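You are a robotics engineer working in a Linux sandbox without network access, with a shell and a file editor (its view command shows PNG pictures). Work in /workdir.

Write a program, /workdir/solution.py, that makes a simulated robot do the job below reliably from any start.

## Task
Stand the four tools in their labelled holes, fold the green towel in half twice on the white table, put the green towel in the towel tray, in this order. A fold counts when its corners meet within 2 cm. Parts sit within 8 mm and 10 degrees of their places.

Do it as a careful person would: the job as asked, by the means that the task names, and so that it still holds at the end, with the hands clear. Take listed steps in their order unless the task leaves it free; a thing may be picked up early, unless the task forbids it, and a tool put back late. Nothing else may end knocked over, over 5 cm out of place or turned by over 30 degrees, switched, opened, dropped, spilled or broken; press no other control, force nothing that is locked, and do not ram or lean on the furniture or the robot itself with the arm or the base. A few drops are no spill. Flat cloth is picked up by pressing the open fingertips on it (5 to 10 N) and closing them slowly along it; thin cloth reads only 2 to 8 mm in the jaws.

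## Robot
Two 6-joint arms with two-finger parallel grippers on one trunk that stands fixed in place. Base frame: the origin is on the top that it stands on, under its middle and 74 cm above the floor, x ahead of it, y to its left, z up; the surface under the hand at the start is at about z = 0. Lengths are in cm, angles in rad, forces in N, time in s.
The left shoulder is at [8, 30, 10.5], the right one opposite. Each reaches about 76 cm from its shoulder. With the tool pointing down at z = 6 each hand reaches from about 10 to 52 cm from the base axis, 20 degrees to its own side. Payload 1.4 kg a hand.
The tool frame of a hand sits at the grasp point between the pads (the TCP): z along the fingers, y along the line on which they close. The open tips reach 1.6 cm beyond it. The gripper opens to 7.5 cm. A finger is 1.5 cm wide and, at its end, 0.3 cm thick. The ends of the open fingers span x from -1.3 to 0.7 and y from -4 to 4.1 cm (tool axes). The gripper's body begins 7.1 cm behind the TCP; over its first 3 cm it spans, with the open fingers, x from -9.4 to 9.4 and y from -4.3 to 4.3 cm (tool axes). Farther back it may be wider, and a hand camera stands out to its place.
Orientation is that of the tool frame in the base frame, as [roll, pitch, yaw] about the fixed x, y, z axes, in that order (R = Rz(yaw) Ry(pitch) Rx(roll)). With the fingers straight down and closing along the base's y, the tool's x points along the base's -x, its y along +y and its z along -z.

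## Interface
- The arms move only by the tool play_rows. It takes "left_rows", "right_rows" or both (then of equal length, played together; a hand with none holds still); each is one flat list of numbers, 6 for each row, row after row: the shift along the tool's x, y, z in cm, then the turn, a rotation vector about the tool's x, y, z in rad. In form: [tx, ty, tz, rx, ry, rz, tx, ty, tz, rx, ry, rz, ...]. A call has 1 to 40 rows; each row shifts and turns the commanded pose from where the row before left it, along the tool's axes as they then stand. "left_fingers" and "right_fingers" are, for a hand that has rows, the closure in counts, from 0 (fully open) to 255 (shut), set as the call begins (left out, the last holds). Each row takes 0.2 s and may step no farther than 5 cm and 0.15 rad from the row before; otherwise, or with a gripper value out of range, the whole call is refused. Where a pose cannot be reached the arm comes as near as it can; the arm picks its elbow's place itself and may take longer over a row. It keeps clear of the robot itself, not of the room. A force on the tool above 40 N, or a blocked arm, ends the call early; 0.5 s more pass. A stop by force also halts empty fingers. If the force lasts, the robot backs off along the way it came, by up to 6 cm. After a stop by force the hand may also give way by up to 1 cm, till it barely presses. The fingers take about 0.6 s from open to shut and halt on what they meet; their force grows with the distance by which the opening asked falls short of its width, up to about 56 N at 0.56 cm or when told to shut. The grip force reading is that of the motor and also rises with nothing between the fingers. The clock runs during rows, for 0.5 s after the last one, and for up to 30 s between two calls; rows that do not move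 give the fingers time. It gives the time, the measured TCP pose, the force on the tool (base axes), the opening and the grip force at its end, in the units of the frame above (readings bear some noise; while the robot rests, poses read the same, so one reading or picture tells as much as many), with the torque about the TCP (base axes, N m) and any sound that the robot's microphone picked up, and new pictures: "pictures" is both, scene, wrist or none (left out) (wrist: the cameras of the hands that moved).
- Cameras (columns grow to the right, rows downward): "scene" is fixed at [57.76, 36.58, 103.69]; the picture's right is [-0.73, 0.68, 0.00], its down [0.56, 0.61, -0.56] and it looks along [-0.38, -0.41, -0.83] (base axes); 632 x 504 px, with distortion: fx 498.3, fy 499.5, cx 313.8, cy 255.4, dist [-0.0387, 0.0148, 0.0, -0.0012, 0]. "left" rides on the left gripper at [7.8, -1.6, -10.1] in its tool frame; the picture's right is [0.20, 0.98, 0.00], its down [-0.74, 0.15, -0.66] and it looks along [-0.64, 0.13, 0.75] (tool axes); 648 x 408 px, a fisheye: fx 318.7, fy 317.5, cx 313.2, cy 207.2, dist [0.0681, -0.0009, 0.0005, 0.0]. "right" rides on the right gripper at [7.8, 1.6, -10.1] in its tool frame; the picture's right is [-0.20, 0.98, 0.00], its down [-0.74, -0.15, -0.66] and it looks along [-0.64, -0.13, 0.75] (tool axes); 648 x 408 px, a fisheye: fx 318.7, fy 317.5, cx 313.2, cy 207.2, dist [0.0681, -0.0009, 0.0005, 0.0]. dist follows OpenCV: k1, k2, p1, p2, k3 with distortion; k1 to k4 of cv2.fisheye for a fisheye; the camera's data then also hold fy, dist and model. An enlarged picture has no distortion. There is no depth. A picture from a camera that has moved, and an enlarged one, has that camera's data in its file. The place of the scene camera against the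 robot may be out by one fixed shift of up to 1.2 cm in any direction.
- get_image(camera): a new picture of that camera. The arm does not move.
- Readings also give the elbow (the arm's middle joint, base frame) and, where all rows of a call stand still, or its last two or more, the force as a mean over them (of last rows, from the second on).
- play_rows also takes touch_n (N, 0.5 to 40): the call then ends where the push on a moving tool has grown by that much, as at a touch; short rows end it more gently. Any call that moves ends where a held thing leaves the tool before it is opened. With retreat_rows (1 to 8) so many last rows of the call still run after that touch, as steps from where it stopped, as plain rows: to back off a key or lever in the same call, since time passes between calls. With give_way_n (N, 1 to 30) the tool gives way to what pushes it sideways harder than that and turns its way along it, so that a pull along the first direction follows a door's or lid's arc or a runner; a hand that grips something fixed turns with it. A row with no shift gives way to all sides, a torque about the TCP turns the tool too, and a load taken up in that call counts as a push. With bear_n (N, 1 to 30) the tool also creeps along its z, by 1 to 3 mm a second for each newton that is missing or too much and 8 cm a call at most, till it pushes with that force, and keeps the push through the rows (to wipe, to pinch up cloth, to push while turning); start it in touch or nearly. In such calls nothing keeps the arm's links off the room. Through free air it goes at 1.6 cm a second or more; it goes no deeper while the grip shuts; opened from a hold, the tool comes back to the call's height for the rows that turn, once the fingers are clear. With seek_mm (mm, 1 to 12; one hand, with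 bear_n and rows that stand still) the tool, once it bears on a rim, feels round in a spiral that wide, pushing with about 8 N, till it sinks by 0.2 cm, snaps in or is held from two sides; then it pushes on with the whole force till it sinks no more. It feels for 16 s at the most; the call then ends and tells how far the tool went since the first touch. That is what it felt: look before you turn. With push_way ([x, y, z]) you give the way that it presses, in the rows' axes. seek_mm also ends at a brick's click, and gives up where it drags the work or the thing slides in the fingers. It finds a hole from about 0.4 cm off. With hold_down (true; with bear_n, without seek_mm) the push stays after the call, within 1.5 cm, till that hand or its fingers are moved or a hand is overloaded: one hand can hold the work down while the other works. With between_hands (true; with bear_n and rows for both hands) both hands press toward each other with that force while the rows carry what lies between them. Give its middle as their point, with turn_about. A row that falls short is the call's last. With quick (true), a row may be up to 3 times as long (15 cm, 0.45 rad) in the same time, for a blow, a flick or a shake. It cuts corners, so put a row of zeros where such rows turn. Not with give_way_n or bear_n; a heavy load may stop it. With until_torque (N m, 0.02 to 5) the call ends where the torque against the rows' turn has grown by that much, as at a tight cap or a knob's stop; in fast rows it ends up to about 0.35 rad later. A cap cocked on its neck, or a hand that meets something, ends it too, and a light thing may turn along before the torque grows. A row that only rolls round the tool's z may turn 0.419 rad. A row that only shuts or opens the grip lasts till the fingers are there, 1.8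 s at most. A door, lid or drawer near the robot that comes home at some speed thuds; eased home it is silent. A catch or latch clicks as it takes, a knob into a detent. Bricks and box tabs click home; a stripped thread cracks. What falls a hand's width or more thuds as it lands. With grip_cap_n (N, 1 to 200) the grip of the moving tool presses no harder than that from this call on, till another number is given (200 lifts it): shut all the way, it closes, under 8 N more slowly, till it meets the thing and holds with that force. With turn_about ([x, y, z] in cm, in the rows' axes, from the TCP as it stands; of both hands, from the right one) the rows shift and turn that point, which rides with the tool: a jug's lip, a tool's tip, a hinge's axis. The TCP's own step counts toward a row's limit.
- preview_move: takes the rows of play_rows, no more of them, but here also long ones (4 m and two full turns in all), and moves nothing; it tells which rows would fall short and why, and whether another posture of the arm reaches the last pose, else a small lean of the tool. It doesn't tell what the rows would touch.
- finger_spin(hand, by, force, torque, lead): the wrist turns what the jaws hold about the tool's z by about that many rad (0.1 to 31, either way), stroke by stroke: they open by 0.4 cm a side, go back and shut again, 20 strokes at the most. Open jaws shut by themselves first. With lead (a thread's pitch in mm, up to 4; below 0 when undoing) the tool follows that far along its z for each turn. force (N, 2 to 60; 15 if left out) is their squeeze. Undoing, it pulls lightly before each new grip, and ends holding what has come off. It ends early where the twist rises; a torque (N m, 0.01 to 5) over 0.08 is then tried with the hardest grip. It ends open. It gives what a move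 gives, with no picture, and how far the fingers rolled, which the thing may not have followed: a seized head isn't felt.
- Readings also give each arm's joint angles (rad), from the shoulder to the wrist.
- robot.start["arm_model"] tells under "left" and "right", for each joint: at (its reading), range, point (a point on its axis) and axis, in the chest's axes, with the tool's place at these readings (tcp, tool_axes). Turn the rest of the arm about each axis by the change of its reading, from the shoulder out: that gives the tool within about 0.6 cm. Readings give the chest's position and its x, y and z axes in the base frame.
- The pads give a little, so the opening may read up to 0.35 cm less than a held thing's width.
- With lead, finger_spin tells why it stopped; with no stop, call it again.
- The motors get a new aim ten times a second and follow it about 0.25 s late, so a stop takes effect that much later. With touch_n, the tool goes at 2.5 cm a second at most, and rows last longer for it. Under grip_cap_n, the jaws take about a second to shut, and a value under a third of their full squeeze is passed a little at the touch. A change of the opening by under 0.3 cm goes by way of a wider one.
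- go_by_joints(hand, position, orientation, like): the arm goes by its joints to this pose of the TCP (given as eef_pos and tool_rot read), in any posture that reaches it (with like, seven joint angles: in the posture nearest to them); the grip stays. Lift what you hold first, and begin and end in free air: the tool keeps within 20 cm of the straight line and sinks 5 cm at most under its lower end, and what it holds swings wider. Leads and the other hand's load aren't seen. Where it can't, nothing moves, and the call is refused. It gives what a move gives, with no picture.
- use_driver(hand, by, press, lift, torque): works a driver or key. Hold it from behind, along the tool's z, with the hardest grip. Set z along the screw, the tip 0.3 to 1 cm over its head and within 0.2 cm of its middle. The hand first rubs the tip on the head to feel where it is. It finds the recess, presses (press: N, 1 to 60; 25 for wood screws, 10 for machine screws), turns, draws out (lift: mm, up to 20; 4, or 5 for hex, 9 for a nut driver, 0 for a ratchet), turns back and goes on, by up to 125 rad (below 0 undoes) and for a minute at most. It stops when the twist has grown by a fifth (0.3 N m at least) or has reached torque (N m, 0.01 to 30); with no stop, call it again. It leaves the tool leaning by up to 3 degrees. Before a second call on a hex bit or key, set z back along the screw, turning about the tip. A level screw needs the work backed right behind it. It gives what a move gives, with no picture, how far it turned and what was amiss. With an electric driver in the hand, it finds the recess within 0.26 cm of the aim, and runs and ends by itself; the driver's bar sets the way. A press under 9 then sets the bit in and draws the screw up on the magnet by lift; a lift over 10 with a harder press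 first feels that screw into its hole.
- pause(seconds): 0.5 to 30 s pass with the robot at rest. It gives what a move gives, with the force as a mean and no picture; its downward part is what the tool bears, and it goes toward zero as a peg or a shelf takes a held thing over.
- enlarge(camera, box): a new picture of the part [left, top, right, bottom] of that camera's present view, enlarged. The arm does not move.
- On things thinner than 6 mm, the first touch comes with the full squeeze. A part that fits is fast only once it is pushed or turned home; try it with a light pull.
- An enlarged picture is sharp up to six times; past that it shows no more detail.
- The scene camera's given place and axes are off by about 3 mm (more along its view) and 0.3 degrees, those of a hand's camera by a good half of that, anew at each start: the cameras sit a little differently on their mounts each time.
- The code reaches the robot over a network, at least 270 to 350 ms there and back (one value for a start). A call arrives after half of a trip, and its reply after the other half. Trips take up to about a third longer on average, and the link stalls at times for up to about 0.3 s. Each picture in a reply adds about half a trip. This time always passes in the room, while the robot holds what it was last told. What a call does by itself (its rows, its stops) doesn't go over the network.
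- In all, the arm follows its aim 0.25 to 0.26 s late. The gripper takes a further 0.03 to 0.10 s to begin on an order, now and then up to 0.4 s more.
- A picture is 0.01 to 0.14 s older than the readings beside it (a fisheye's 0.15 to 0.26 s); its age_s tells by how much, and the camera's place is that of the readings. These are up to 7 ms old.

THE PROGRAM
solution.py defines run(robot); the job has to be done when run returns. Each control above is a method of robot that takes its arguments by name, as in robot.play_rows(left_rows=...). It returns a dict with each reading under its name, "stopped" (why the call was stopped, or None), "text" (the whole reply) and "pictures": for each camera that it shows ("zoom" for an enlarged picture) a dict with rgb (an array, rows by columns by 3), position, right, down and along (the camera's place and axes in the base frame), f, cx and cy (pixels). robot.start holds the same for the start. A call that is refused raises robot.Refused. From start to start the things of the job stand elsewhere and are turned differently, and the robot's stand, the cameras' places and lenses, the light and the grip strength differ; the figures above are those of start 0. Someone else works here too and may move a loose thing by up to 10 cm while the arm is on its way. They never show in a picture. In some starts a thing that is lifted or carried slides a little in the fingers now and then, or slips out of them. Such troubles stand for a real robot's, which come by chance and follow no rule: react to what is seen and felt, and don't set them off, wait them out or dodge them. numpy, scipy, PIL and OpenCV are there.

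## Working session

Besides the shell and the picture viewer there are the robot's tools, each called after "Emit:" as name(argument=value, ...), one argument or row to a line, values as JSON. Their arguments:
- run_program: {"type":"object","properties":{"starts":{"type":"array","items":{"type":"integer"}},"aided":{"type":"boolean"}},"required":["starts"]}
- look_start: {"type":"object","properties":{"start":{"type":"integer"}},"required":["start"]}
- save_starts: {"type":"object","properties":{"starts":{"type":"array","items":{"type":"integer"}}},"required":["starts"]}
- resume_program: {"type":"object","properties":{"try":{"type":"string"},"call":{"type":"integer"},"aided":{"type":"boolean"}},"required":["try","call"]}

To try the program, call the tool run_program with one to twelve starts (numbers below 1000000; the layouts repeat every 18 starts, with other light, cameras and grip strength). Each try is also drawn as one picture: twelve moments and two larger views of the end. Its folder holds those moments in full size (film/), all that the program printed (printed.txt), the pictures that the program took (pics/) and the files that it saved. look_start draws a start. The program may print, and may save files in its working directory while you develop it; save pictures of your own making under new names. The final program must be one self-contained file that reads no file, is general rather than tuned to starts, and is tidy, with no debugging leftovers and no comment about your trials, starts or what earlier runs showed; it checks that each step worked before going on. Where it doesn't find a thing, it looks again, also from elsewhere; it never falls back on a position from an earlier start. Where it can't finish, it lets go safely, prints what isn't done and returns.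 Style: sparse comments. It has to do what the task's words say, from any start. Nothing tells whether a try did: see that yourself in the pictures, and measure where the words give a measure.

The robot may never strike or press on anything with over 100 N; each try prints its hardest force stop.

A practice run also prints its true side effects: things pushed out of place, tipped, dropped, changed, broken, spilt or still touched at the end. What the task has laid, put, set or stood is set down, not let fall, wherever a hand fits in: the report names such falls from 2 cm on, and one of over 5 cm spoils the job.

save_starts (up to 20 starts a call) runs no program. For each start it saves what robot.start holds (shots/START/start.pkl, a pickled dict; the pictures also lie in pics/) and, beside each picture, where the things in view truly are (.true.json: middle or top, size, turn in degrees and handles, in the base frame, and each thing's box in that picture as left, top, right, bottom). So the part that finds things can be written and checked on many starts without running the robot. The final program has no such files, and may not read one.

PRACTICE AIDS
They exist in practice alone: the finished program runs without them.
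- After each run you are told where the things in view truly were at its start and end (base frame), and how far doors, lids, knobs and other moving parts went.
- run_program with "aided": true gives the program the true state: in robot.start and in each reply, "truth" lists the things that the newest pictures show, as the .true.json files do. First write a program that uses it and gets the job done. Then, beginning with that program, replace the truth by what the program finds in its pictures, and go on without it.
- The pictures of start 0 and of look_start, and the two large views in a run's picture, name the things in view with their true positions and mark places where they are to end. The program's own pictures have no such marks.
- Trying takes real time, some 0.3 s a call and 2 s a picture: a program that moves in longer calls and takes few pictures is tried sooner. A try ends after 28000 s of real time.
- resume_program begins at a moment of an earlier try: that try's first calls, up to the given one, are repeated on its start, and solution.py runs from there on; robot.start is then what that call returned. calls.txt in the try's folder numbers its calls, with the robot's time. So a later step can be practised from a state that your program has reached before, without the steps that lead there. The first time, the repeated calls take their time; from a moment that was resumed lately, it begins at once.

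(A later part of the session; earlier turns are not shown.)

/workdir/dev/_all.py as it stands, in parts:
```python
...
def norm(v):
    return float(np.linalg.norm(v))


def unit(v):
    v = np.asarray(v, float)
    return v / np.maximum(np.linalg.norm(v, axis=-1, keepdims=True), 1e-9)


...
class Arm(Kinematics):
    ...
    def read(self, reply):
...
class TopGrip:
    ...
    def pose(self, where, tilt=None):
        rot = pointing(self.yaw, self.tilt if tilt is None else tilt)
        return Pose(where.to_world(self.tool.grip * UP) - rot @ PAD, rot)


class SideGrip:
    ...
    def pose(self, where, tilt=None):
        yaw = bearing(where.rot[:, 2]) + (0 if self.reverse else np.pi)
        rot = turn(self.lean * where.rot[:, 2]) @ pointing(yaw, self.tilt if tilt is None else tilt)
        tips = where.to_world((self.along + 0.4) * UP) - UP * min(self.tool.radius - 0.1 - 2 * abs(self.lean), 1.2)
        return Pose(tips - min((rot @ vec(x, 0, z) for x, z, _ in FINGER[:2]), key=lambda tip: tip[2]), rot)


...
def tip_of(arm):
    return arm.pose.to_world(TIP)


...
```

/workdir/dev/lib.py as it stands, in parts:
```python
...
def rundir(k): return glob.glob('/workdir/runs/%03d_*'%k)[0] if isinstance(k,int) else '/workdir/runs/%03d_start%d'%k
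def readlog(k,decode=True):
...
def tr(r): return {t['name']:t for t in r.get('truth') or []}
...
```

```bash
cd /workdir && python3 dev/lm.py 4 380 $(for s in 23 24 28 32; do a=$(awk '/== fold_twice/{exit} /== fold_once/{b=$1} END{print substr(b,2)}' runs/050_start$s/notes.txt); o=$(grep -m1 "over 8" runs/050_start$s/notes.txt | sed 's/\[\([0-9]*\) .*/\1/');  m=$(grep -m1 "== fold_twice" runs/050_start$s/notes.txt | sed 's/\[\([0-9]*\) .*/\1/'); echo 50_$s $a $((o-3)) $((m-5)) $m; done)
```

```text
(no output)
```

View /workdir/v/m.png

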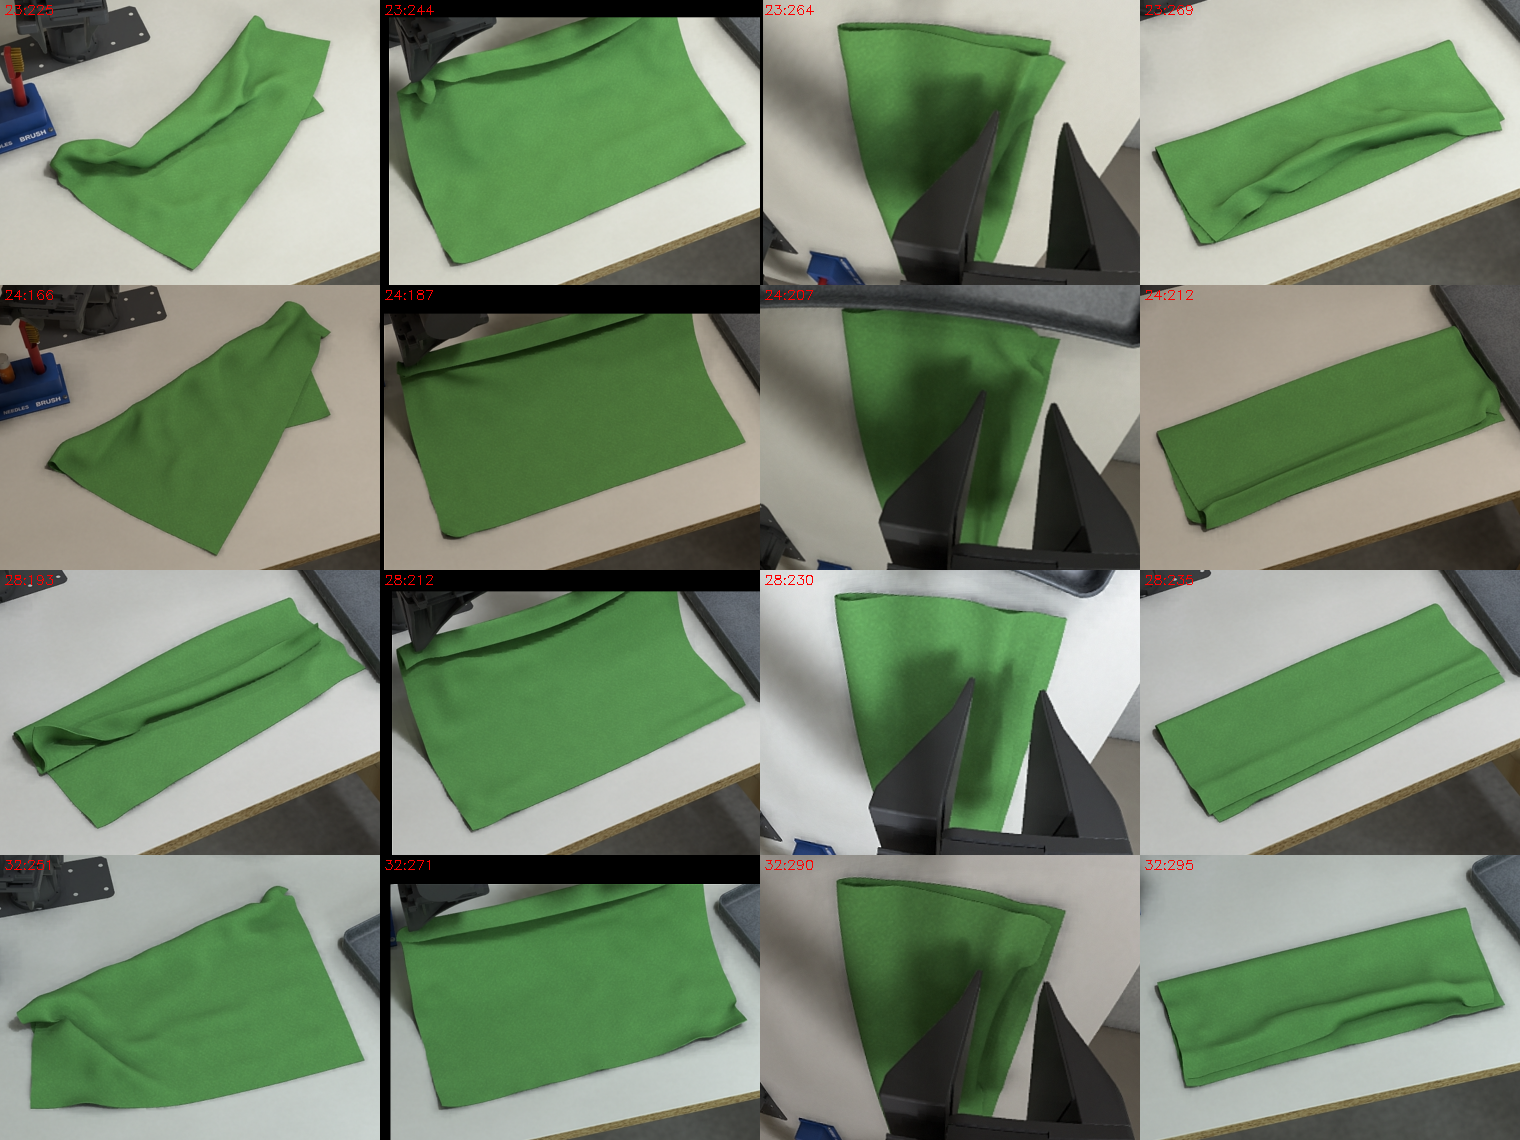

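```bash
cd /workdir && python3 dev/sm.py 50; python3 - <<'EOF'
exec(open('dev/lib.py').read())
L=readlog((50,24),False)
A=[Arm(n,L[0][3]) for n in('left','right')]
for e in L[194:207]:
    if e[1]=='play_rows':
        for a in A: a.read(e[3])
        print(e[0],e[3]['clock'],[(tip_of(a),a.pose.rot[:,2],a.force,a.opening) for a in A], e[3]['stopped'])
EOF
```

```text
18: @86 DIAGONAL g.2 c113:0.16 span117:40.8 @127 DIAGONAL g.0 <the right hand does not hold the towel> @145 DIAGONAL max 41.4 41.4 real time 304 cpu 17
19: @105 DIAGONAL g.2 c132:0.18 span136:42.7 @146 FOLD_ONCE g.29,.23 @189 FOLD_TWICE g.42 @226 PUT_AWAY g.33 @250 LIES_IN_TRAY max 6.1 6.1 real time 753 cpu 25
20: @99 DIAGONAL g.14 c126:0.12 span130:43.7 @140 DIAGONAL g.29 c167:0.18 span171:39.1 @181 FOLD_ONCE g.22,.41 <the towel's corners do not lie flat yet> @224 FOLD_ONCE g.22,.38 <the towel's corners do not lie flat yet> @265 FOLD_ONCE g.25,.47 <the towel's corners do not lie flat yet> @307 FOLD_ONCE max 39.1 39.1 real time 943 cpu 26
23: <the brush is not in the fingers> @108 DIAGONAL g.16 c141:0.00 c155:0.00 c174:0.00 <the towel's lowest corner was not caught> @184 DIAGONAL g.31 c211:0.26 span215:39.6 @225 FOLD_ONCE g.2,.2 @269 FOLD_TWICE g.36 @302 DIAGONAL max 13.2 13.2 real time 826 cpu 27
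24: @91 DIAGONAL g.2 c115:0.17 span119:45.5 @129 DIAGONAL g.28 c152:0.13 span156:48.2 @166 FOLD_ONCE g.19,.19 @212 FOLD_TWICE g.36 @244 PUT_AWAY max 12.6 12.6 real time 659 cpu 23
28: @98 DIAGONAL g.12 c120:0.17 span124:46.3 @134 FOLD_ONCE g.2,.22 <the towel's corners do not lie flat yet> @170 FOLD_ONCE g.23,.01 <the right hand does not hold the towel> @193 FOLD_ONCE g.25,.24 @235 FOLD_TWICE g.44 @271 DIAGONAL g.22 <the towel's lowest corner is not to be made ou> @307 FOLD_ONCE max 15.2 15.2 real time 912 cpu 28
29: @87 DIAGONAL g.16 c113:0.19 span117:45.4 @127 FOLD_ONCE g.28,.01 <the right hand does not hold the towel> @152 FOLD_ONCE g.25,.22 @198 FOLD_TWICE g.41 @231 PUT_AWAY g.40 @255 LIES_IN_TRAY max 13.4 13.4 real time 762 cpu 25
30: @83 DIAGONAL g.14 c102:0.00 c116:0.11 span120:44.0 @130 DIAGONAL g.0 <the right hand does not hold the towel> @150 DIAGONAL max 43.4 43.4 real time 364 cpu 17
32: @100 DIAGONAL g.19 c131:0.18 span135:41.1 @145 FOLD_ONCE g.01,.34 <the left hand does not hold the towel> @167 FOLD_ONCE g.14,.32 <the towel's corners do not lie flat yet> @206 DIAGONAL g.25 c237:0.24 span241:37.1 @251 FOLD_ONCE g.25,.19 @295 FOLD_TWICE g.31 @328 PUT_AWAY max 14.7 14.7 real time 963 cpu 30
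35: @102 DIAGONAL g.21 c130:0.19 span134:44.2 @144 FOLD_ONCE g.23,.18 @187 FOLD_TWICE g.34 @218 DIAGONAL g.19 <the right hand does not hold the towel> @236 DIAGONAL max 15.5 15.5 real time 668 cpu 24
194 409.1 [(array([39.68,  3.08,  2.38]), array([ 0.01, -0.02, -1.  ]), array([-1.9, -0.9,  0. ]), 0.19), (array([ 40.67, -32.63,   2.8 ]), array([-0.  ,  0.02, -1.  ]), array([-2.3,  3.2, -0.5]), 0.16)] None
195 410.1 [(array([40.06,  3.17,  1.96]), array([-0.  , -0.03, -1.  ]), array([ 0. , -5.5,  1.6]), 0.19), (array([ 40.96, -32.71,   1.76]), array([ 0.06,  0.02, -1.  ]), array([1.6, 4.4, 1. ]), 0.18)] None
196 411.1 [(array([39.95,  3.29,  1.53]), array([-0.  , -0.02, -1.  ]), array([ 1.3, -6.2,  0.7]), 0.19), (array([ 40.79, -32.78,   1.87]), array([ 0.07,  0.02, -1.  ]), array([0.5, 5. , 0.1]), 0.18)] None
197 412.1 [(array([39.79,  3.38,  1.34]), array([-0.  , -0.01, -1.  ]), array([ 0.2, -5.6, -1.3]), 0.2), (array([ 40.69, -32.84,   1.88]), array([ 0.07,  0.02, -1.  ]), array([ 1.2,  6.6, -1. ]), 0.19)] None
198 413.1 [(array([39.88,  3.38,  1.58]), array([ 0.  , -0.01, -1.  ]), array([ 0.6, -6.8,  0.1]), 0.2), (array([ 40.72, -32.92,   1.89]), array([ 0.07,  0.01, -1.  ]), array([-0.5,  6.1, -0.8]), 0.19)] None
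199 416.7 [(array([39.85,  3.52,  0.29]), array([ 0.01, -0.01, -1.  ]), array([-0.52, -7.5 ,  6.38]), 0.2), (array([ 40.82, -33.05,   0.64]), array([ 0.07,  0.01, -1.  ]), array([-0.18,  8.14,  6.92]), 0.21)] None
202 419.4 [(array([39.19,  7.64,  0.39]), array([-0.03,  0.13, -0.99]), array([ 0.32, -2.  ,  7.  ]), 3.17), (array([ 40.08, -36.21,   0.26]), array([ 0.04, -0.1 , -0.99]), array([-0.66,  1.29,  5.14]), 3.2)] None
205 421.7 [(array([39.04,  8.14,  1.29]), array([-0.05,  0.15, -0.99]), array([ 1.6, -2.4, -0.3]), 3.22), (array([ 40.54, -36.34,   1.21]), array([ 0.06, -0.11, -0.99]), array([ 0. ,  0.1, -2.5]), 3.21)] None
206 423.5 [(array([38.98,  8.13,  6.15]), array([-0.  ,  0.01, -1.  ]), array([ 0.3, -0.3, -0.8]), 3.22), (array([ 40.53, -36.44,   6.27]), array([ 0.01, -0.01, -1.  ]), array([-0.3,  0.1, -0.3]), 3.21)] None
```

```bash
cd /workdir && python3 dev/lm.py 4 380 $(for s in 18 19 20 23 24 28 29 30 32 35; do n=$(awk '/\] span/{f=1} f&&/== fold_once/{print substr($1,2); exit}' runs/050_start$s/notes.txt); echo 50_$s $n; done) 50_20 180 215 50_18 170 50_30 175  50_32 200 230
```

```text
(no output)
```

View /workdir/v/m.png

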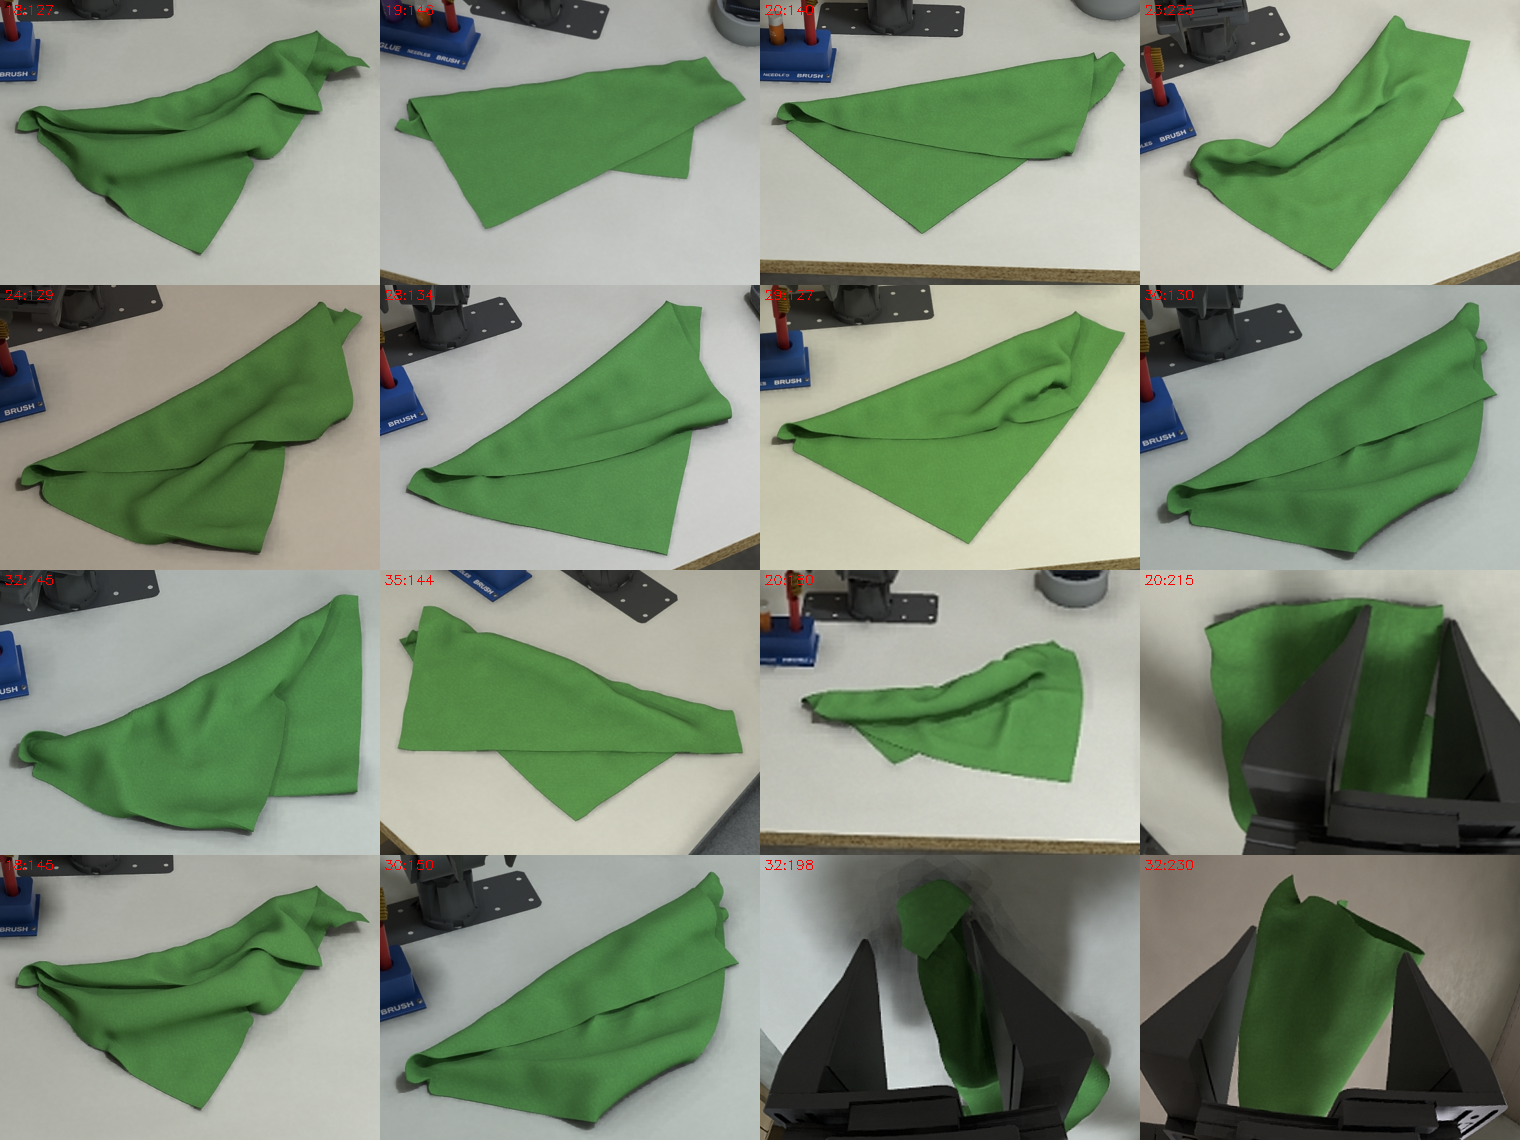

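```bash
cd /workdir; python3 - <<'EOF'
exec(open('dev/lib.py').read())
import re
for s in (18,19,20,23,24,28,29,30,32,35):
    L=readlog((50,s),False); D={e[0]:e for e in L}; A=[Arm(n,L[0][3]) for n in('left','right')]
    for m in re.finditer(r'\[(\d+) \d+s\] span ([\d.]+)',open(rundir((50,s))+'/notes.txt').read()):
        n=int(m[1])+1; e=D[n]
        for a in A: a.read(e[3])
        c=np.array(tr(e[3])['green towel']['own_corners']); tl,t_r=tip_of(A[0]),tip_of(A[1]); u=unit(t_r-tl)
        print(s,n,m[2][:4],'dist %.1f'%norm(tl-t_r),'F %.1f %.1f'%(A[0].force@u,-A[1].force@u),'corners (along,down):',[(round((p-tl)@u),round(tl[2]-p[2])) for p in c])
EOF
python3 dev/lm.py 4 380 50_18 119 50_19 138 50_20 132 50_24 121 50_28 126 50_29 119 50_30 122 50_32 137
```

```text
18 118 40.8 dist 40.1 F 1.1 0.7 corners (along,down): [(25, 23), (41, 0), (6, -3), (-1, -2)]
19 137 42.6 dist 44.0 F -0.2 0.6 corners (along,down): [(-1, -1), (6, 10), (44, 3), (34, 17)]
20 131 43.6 dist 43.6 F 0.1 -0.0 corners (along,down): [(29, 23), (45, -1), (10, 12), (-1, -2)]
20 172 39.0 dist 38.4 F 0.6 0.8 corners (along,down): [(9, 22), (0, -5), (31, 15), (40, 1)]
23 216 39.5 dist 38.7 F 0.9 0.7 corners (along,down): [(-1, 2), (6, 11), (36, 2), (34, 18)]
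24 120 45.5 dist 43.7 F 0.3 0.6 corners (along,down): [(28, 23), (44, 0), (8, 12), (0, -2)]
24 157 48.2 dist 43.9 F 1.1 1.3 corners (along,down): [(8, 14), (0, 2), (32, 22), (44, 2)]
28 125 46.3 dist 43.6 F 1.1 1.6 corners (along,down): [(32, 24), (44, -1), (12, 17), (-1, 2)]
29 118 45.3 dist 43.9 F 1.0 0.0 corners (along,down): [(29, 24), (45, 0), (7, 7), (-2, 0)]
30 121 44.0 dist 43.8 F 0.4 1.0 corners (along,down): [(28, 23), (44, 0), (8, 6), (0, -3)]
32 136 41.0 dist 40.6 F -2.8 -0.4 corners (along,down): [(26, 23), (42, 0), (15, 23), (-1, 0)]
32 242 37.1 dist 36.3 F 0.1 1.4 corners (along,down): [(5, 24), (-1, -1), (35, 4), (39, 13)]
35 135 44.1 dist 43.7 F 0.5 0.8 corners (along,down): [(-1, 0), (9, 17), (43, 3), (34, 18)]
```

View /workdir/v/m.png

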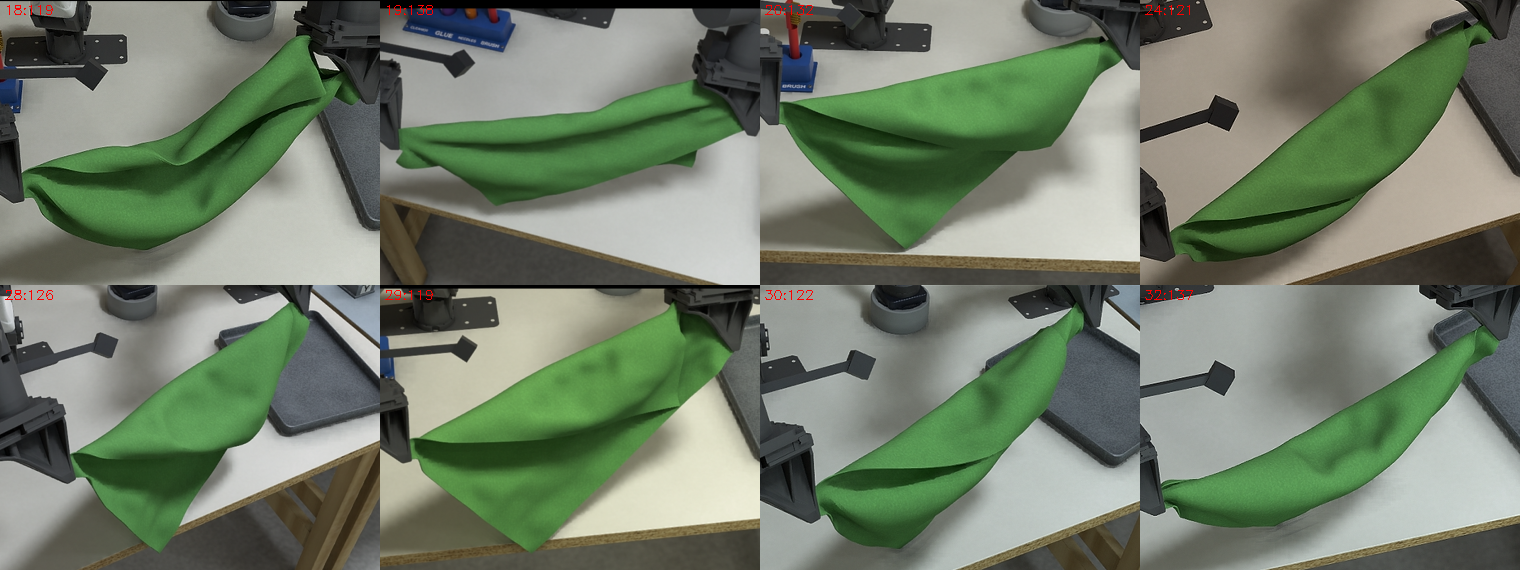

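```bash
cd /workdir && wc -l src/*.py && cat src/80_towel.py
```

```text
   54 src/00_head.py
   95 src/10_camera.py
   64 src/12_colour.py
  104 src/20_arm.py
   84 src/22_fit.py
  120 src/24_room.py
  148 src/30_rig.py
  146 src/40_things.py
  383 src/50_tools.py
   30 src/55_tray.py
  132 src/60_cloth.py
  282 src/70_hands.py
  232 src/80_towel.py
   21 src/90_run.py
 1895 total
WORK_AREA = Map([18, -50], [50, 6], 5.0).points()
HOIST = vec(31, -19, 62)
HEM = 2.5


class TowelJob:
    """Each step looks whether the towel lies as the step before should have left it, and declines if it does not."""

    def __init__(self, rig):
        self.rig, self.left, self.right = rig, rig.left, rig.right
        self.hands = Hands(rig)
        self.steps = [self.lay_by_diagonal, self.fold_once, self.fold_twice, self.put_away, self.lies_in_tray]
        self.stage, self.tries = 0, [0] * len(self.steps)
        self.tray, self.known_corner = None, None

    def run(self, fixtures):
        self.hands.fixtures = fixtures
        self.look_for_tray(self.rig.scene)
        for _ in range(28):
            try:
                self.advance(self.survey())
            except Failed as problem:
                print("Trying again:", problem)
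                self.hands.let_go()
            if self.stage == len(self.steps):
                return

    def undone(self):
        return ["the towel is not folded twice"] * (self.stage < 3) + ["the folded towel is not in the tray"] * (self.stage < 5)

    def advance(self, shape):
        show(shape)  #DEV
        self.stage = max(self.stage, 1)
        while True:
            self.tries[self.stage] += 1
            dev_stage(self)  #DEV
            if (self.stage == 0 or self.tries[self.stage] <= 5) and self.steps[self.stage](shape):
                break
            self.tries[self.stage] -= 1
            self.stage -= 1
        self.stage += 1

    def survey(self):
        """Finds the towel and the tray, with the free arms out of the way."""
        rig, hands, spots = self.rig, self.hands, WORK_AREA
        for attempt in range(3):
            for arm in rig.arms:
                if arm not in hands.holding:
                    rig.stand_aside(arm, spots, hands.around(arm), always=not attempt)
            view = rig.scene_view()
            self.look_for_tray(view)
            shape = find_towel(view)
            if shape is None:
                spots = Map(TABLE_LOW + [35 * attempt, 0], TABLE_HIGH - [35 * (attempt == 0), 0], 7.0).points()
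                continue
            spots = shape.rim[::12]
            if attempt or hands.holding or not view.hides(spots).any():
                return self.close_up(spots)
        raise Failed("the towel is not to be seen")

    def look_for_tray(self, view):
        self.tray = find_tray(view) or self.tray
        self.hands.obstacles = self.hands.fixtures + ([block(self.tray, TRAY)] if self.tray else [])

    def close_up(self, spots):
        shape = find_towel(self.rig.zoom(np.vstack([spots + 4 * quadrant for quadrant in QUADRANTS])))
        if shape is None:
            raise Failed("the towel is not to be seen")
        return shape

    def at_corner(self, arm, corner):
        """With the finger plates facing outward if that can be, as they would catch more cloth otherwise."""
        yaws = bearing(-corner.inward) + vec(0, 0.3, -0.3, 0.6, -0.6, np.pi, 2.8, -2.8, 2.5, -2.5)
        return self.hands.feasible(arm, corner.inset(2.0), yaws, 4.5, corner.inset(1.5))

    def lay_by_diagonal(self, shape):
        """Hung from anywhere, the towel's lowest point is a corner; hung from a corner, it is the opposite one."""
        hands, left, right = self.hands, self.left, self.right
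        self.tries[1:] = [0] * (len(self.steps) - 1)
        known, self.known_corner = self.known_corner, None
        corners = sorted(shape.corners(3.0), key=lambda corner: corner.angle if known is None else norm(corner.pos - known))
        options = [(arm, corner) for arm in (right, left) for corner in corners if self.at_corner(arm, corner)]
        if not options:
            raise Failed("the towel is out of reach")
        arm, corner = options[(self.tries[0] - 1) // 2 % min(len(options), 3) if known is None else 0]
        hands.pinch(shape, {arm: self.at_corner(arm, corner)})
        if arm is left:
            hands.carry({left: [tip_of(left) + 40 * UP, vec(28, -12, 40), vec(28, -12, 6)]})
            hands.release()
            return True
        hands.carry({right: [tip_of(right) + 8 * UP, HOIST]}, {right: -1.3}, step=3.0, rest=3)
        way, outward = heading(bearing(HOIST - left.base)), bearing(HOIST - right.base)
        tip = HOIST - (TOWEL_DIAGONAL - 1) * UP
        for attempt in range(4):
            tip = hands.sight_tip(left, tip)
            if attempt % 2 == 0 and (tip - HOIST) @ way > 4 - 4 * attempt:
                yaw = hands.yaws[right] + bearing(-way) - bearing(tip - HOIST)
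                hands.carry({right: [HOIST - 8 * UP, HOIST]}, {right: outward + np.clip(wrap(yaw - outward), -1.8, 1.8)}, step=1.0, rest=8)
                tip = at(HOIST, tip[2])
            elif hands.catch(left, tip):
                self.lay_taut(norm(tip_of(right) - tip))
                return True
            hands.check_hold()
        raise Failed("the towel's lowest corner was not caught")

    def lay_taut(self, length):
        hands, left, right = self.hands, self.left, self.right
        along, way, end, drop = heading(-1.27), heading(np.pi + 0.2), vec(16, 1, 0.3), 21
        start, span = end - (drop + 4) * way + (drop + 2) * UP, TOWEL_DIAGONAL - 4 if length > TOWEL_DIAGONAL - 5 else length - 1
        hands.carry({right: [at(start + (span - 10) * along, 44)]}, {right: bearing(along)}, step=3.0)
        hands.carry({left: [start + 4 * UP], right: [start + (span - 3) * along + 4 * UP]}, dict.fromkeys(self.rig.arms, bearing(along)))
        note("span", length, Cs())
        hands.lay({left: end, right: end + span * along}, None, way, drop)
        hands.release()
        self.known_corner = end

    def along_edge(self, edge, shift=0.0):
        """A pinch near either end of the edge, with the ridges along it; None if one of them is out of reach."""
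        pinches = {}
        for arm, corner, side in ((self.left, edge.left, 1), (self.right, edge.right, -1)):
            square = corner in edge.square
            point = corner.pos + 1.9 * side * edge.along + (HEM + shift) * edge.inward if square else corner.inset(2.9 + 2 * shift)
            yaws = bearing(side * edge.along) + side * np.linspace(0, 0.1 if square else 0.6, 7)
            pinches[arm] = self.hands.feasible(arm, point, yaws, 3.4 if square else 4.5 + 2 * shift, corner.inset(1.5))
        return pinches if all(pinches.values()) else None

    def lay_over(self, shape, pinches, way):
        """Draws the raised half along way over the lying one, keeping an eye on its corners, and lets go."""
        hands, offsets = self.hands, dict.fromkeys(pinches, 0.0)
        for back, height in ((8, 7), (4, 3.5), (0, 2.4)):
            hands.carry({arm: [pinch.point + offsets[arm] - back * way + (hands.levels[arm] + height) * UP]
                         for arm, pinch in pinches.items()}, step=2.0 if back else 0.8, rest=1)
            if back:
                offsets = {arm: hands.offset(arm, shape, pinch.corner, offsets[arm]) for arm, pinch in pinches.items()}
            note("over", back, Cs())
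        hands.spread(pinches, offsets)

    def far_edge(self, shape, shift=0.0):
        """The long edge on the far side that is best to grip. Of two flaps, the upper one shows its edge throughout."""
        edges = [edge for edge in shape.edges(TOWEL_LONG, 4.5) if edge.inward[0] < -0.5
                 and (edge.left in edge.square and edge.free[:6].all() or edge.right in edge.square and edge.free[-6:].all())]
        note("flaps", [(e.left.pos[:2], e.right.pos[:2], len(e.square), round(shape.seam(e), 4), round(unit(shape.view.pos - e.middle) @ e.inward, 2)) for e in edges])
        edges.sort(reverse=True, key=lambda edge: 2.0 * edge.clean + 1.0 * edge.free.all() + shape.seam(edge)
                   + 0.01 * unit(shape.view.pos - edge.middle) @ edge.inward)
        return next((edge for edge in edges if self.along_edge(edge, shift)), None)

    def fold_once(self, shape):
        """Hangs the towel by its far edge, lays its lower half down and brings the upper half forward onto that."""
        hands, left, right, shift = self.hands, self.left, self.right, 0.3 * self.hands.misses
        held = shape.area > 0.46 * TOWEL_AREA and self.far_edge(shape, shift)
        if not held:
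            return False
        pinches = self.along_edge(held, shift)
        spots = hands.pinch(shape, pinches)
        along, end = heading(-1.52), vec(23, -2, 11.5)
        ends = {left: end, right: end + (norm(spots[left] - spots[right]) + 0.6) * along}
        hands.draw_in(ends, {left: bearing(along), right: bearing(-along)})
        shape = self.close_up(np.array([at(end + x * AHEAD, 0) for end in ends.values() for x in (4, 22)]))
        show(shape)  #DEV
        edge = self.far_edge(shape)
        if not (held.clean and edge and edge.clean and edge.free.all()):
            hands.carry({arm: [at(end + 5 * AHEAD, 5), at(end + 10 * AHEAD, 2.4)] for arm, end in ends.items()})
            hands.spread({arm: Pinch(at(end + 10 * AHEAD, 0), hands.yaws[arm], pinches[arm].jaws, None)
                          for arm, end in ends.items()}, dict.fromkeys(ends, 0.0))
            raise Failed("the towel's corners do not lie flat yet")
        swing = turn(UP * (bearing(edge.along) - bearing(held.along)))
        pinches = self.along_edge(edge)
        for arm, before, corner in ((left, held.left, edge.left), (right, held.right, edge.right)):
            pinches[arm].point = corner.pos + swing @ (spots[arm] - before.pos) - 0.2 * edge.inward
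        self.lay_over(shape, pinches, -edge.inward)
        return True

    def fold_twice(self, shape):
        """Takes the strip by the very edge of its left end and turns that over onto the right end."""
        hands, right, strip = self.hands, self.right, Oblong(shape)
        note("strip?", strip.size, strip.fill, cdiff())
        if not (strip.fill > 0.88 and abs(strip.size[1] - TOWEL_LONG - 1) < 2 and abs(strip.size[0] - 15) < 2):
            return False
        near, far = (shape.end(strip.pose.pos, side * strip.leftward, -strip.ahead) for side in (1, -1))
        jaws = P.get("jaws2", 2.6)
        pinch = Pinch(near.to_world([P.get("side2", 6.2), jaws / 2 - 0.4, 0]), bearing(near.rot[:, 0]), jaws, near.to_world([2, 1, 0]))
        if not hands.stance(right, pinch):
            return False
        spot = hands.pinch(shape, {right: pinch}, 0.25)[right]
        dev_look(hands, [right], "bit")  #DEV
        start, way = at(tip_of(right), 0), -far.rot[:, 1]
        goal = far.to_world([near.to_local(spot)[0], P.get("short2", 0.3), 0])
        hands.yaws[right] = bearing(far.rot[:, 0])
        arc = [(0.03, 3, 0), (0.25, 10, 0), (0.5, P.get("high2", 13.5), 0.1), (0.75, 10, 0.5), (0.88, 5, 0.8)]
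        hands.swing(right, [(start + part * (goal - start) + height * UP, lean) for part, height, lean in arc], rest=1)
        goal += hands.offset(right, shape, far.to_world([2, 0, 0]), start - spot)
        note("over", goal, Cs())
        hands.set_down(right, goal, way, 0.8)
        return True

    def put_away(self, shape):
        """Takes the folded towel by its last crease and draws it over the rim into the tray."""
        hands, left, right, pack = self.hands, self.left, self.right, Oblong(shape)
        note("pack?", pack.size, pack.fill, *spread4())
        if not (pack.fill > 0.8 and abs(pack.size[1] - 20) < 3 and abs(pack.size[0] - 15.5) < 3):
            return False
        if self.tray is None:
            raise Failed("the tray is not to be seen")
        way = self.tray.rot[:, 1]
        yaw, jaws = bearing(way) - np.pi / 2, P.get("jaws3", 2.6)
        for attempt in range(3):
            crease = shape.end(pack.pose.pos, pack.leftward, -pack.ahead)
            pinch = Pinch(crease.to_world([7.2, jaws / 2 - 0.5, 0]), bearing(crease.rot[:, 0]), jaws, crease.to_world([2, 1, 0]))
            if hands.stance(left, pinch):
                break
            hands.slide(right, shape, Pinch(crease.to_world([7.2, 4.5, 0]), pinch.yaw + np.pi / 2, 7.4, pinch.corner),
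                        self.tray.pos - (TRAY_HALF[1] + 11) * way, bearing(way))
            shape = self.survey()
            pack = Oblong(shape)
            note("slid", pack.size, pack.fill, *spread4())
        hands.pinch(shape, {left: pinch}, 0.3)
        dev_look(hands, [left], "bit")  #DEV
        start, wall = at(tip_of(left), 0), self.tray.pos + TRAY_HALF[1] * way
        hands.yaws[left], lean = yaw, -P.get("lean3", 0.5)
        hands.swing(left, [(start + 2 * way + 3 * UP, 0), (start + 4 * way + 5 * UP, lean / 2), (wall - 18 * way + 4.5 * UP, lean)], 1.2)
        dev_look(hands, [left], "rim")  #DEV
        hands.swing(left, [(wall - 0.4 * way + 3.8 * UP, lean)], 1.2, rest=2)
        dev_look(hands, [left], "in")  #DEV
        hands.set_down(left, wall - 1.8 * way + 1.2 * UP, way, lean)
        return True

    def lies_in_tray(self, shape):
        pack = Oblong(shape)
        note("tray?", abs(self.tray.to_local(shape.rim)).max(0), pack.size, pack.fill, *spread4())
        return True
```

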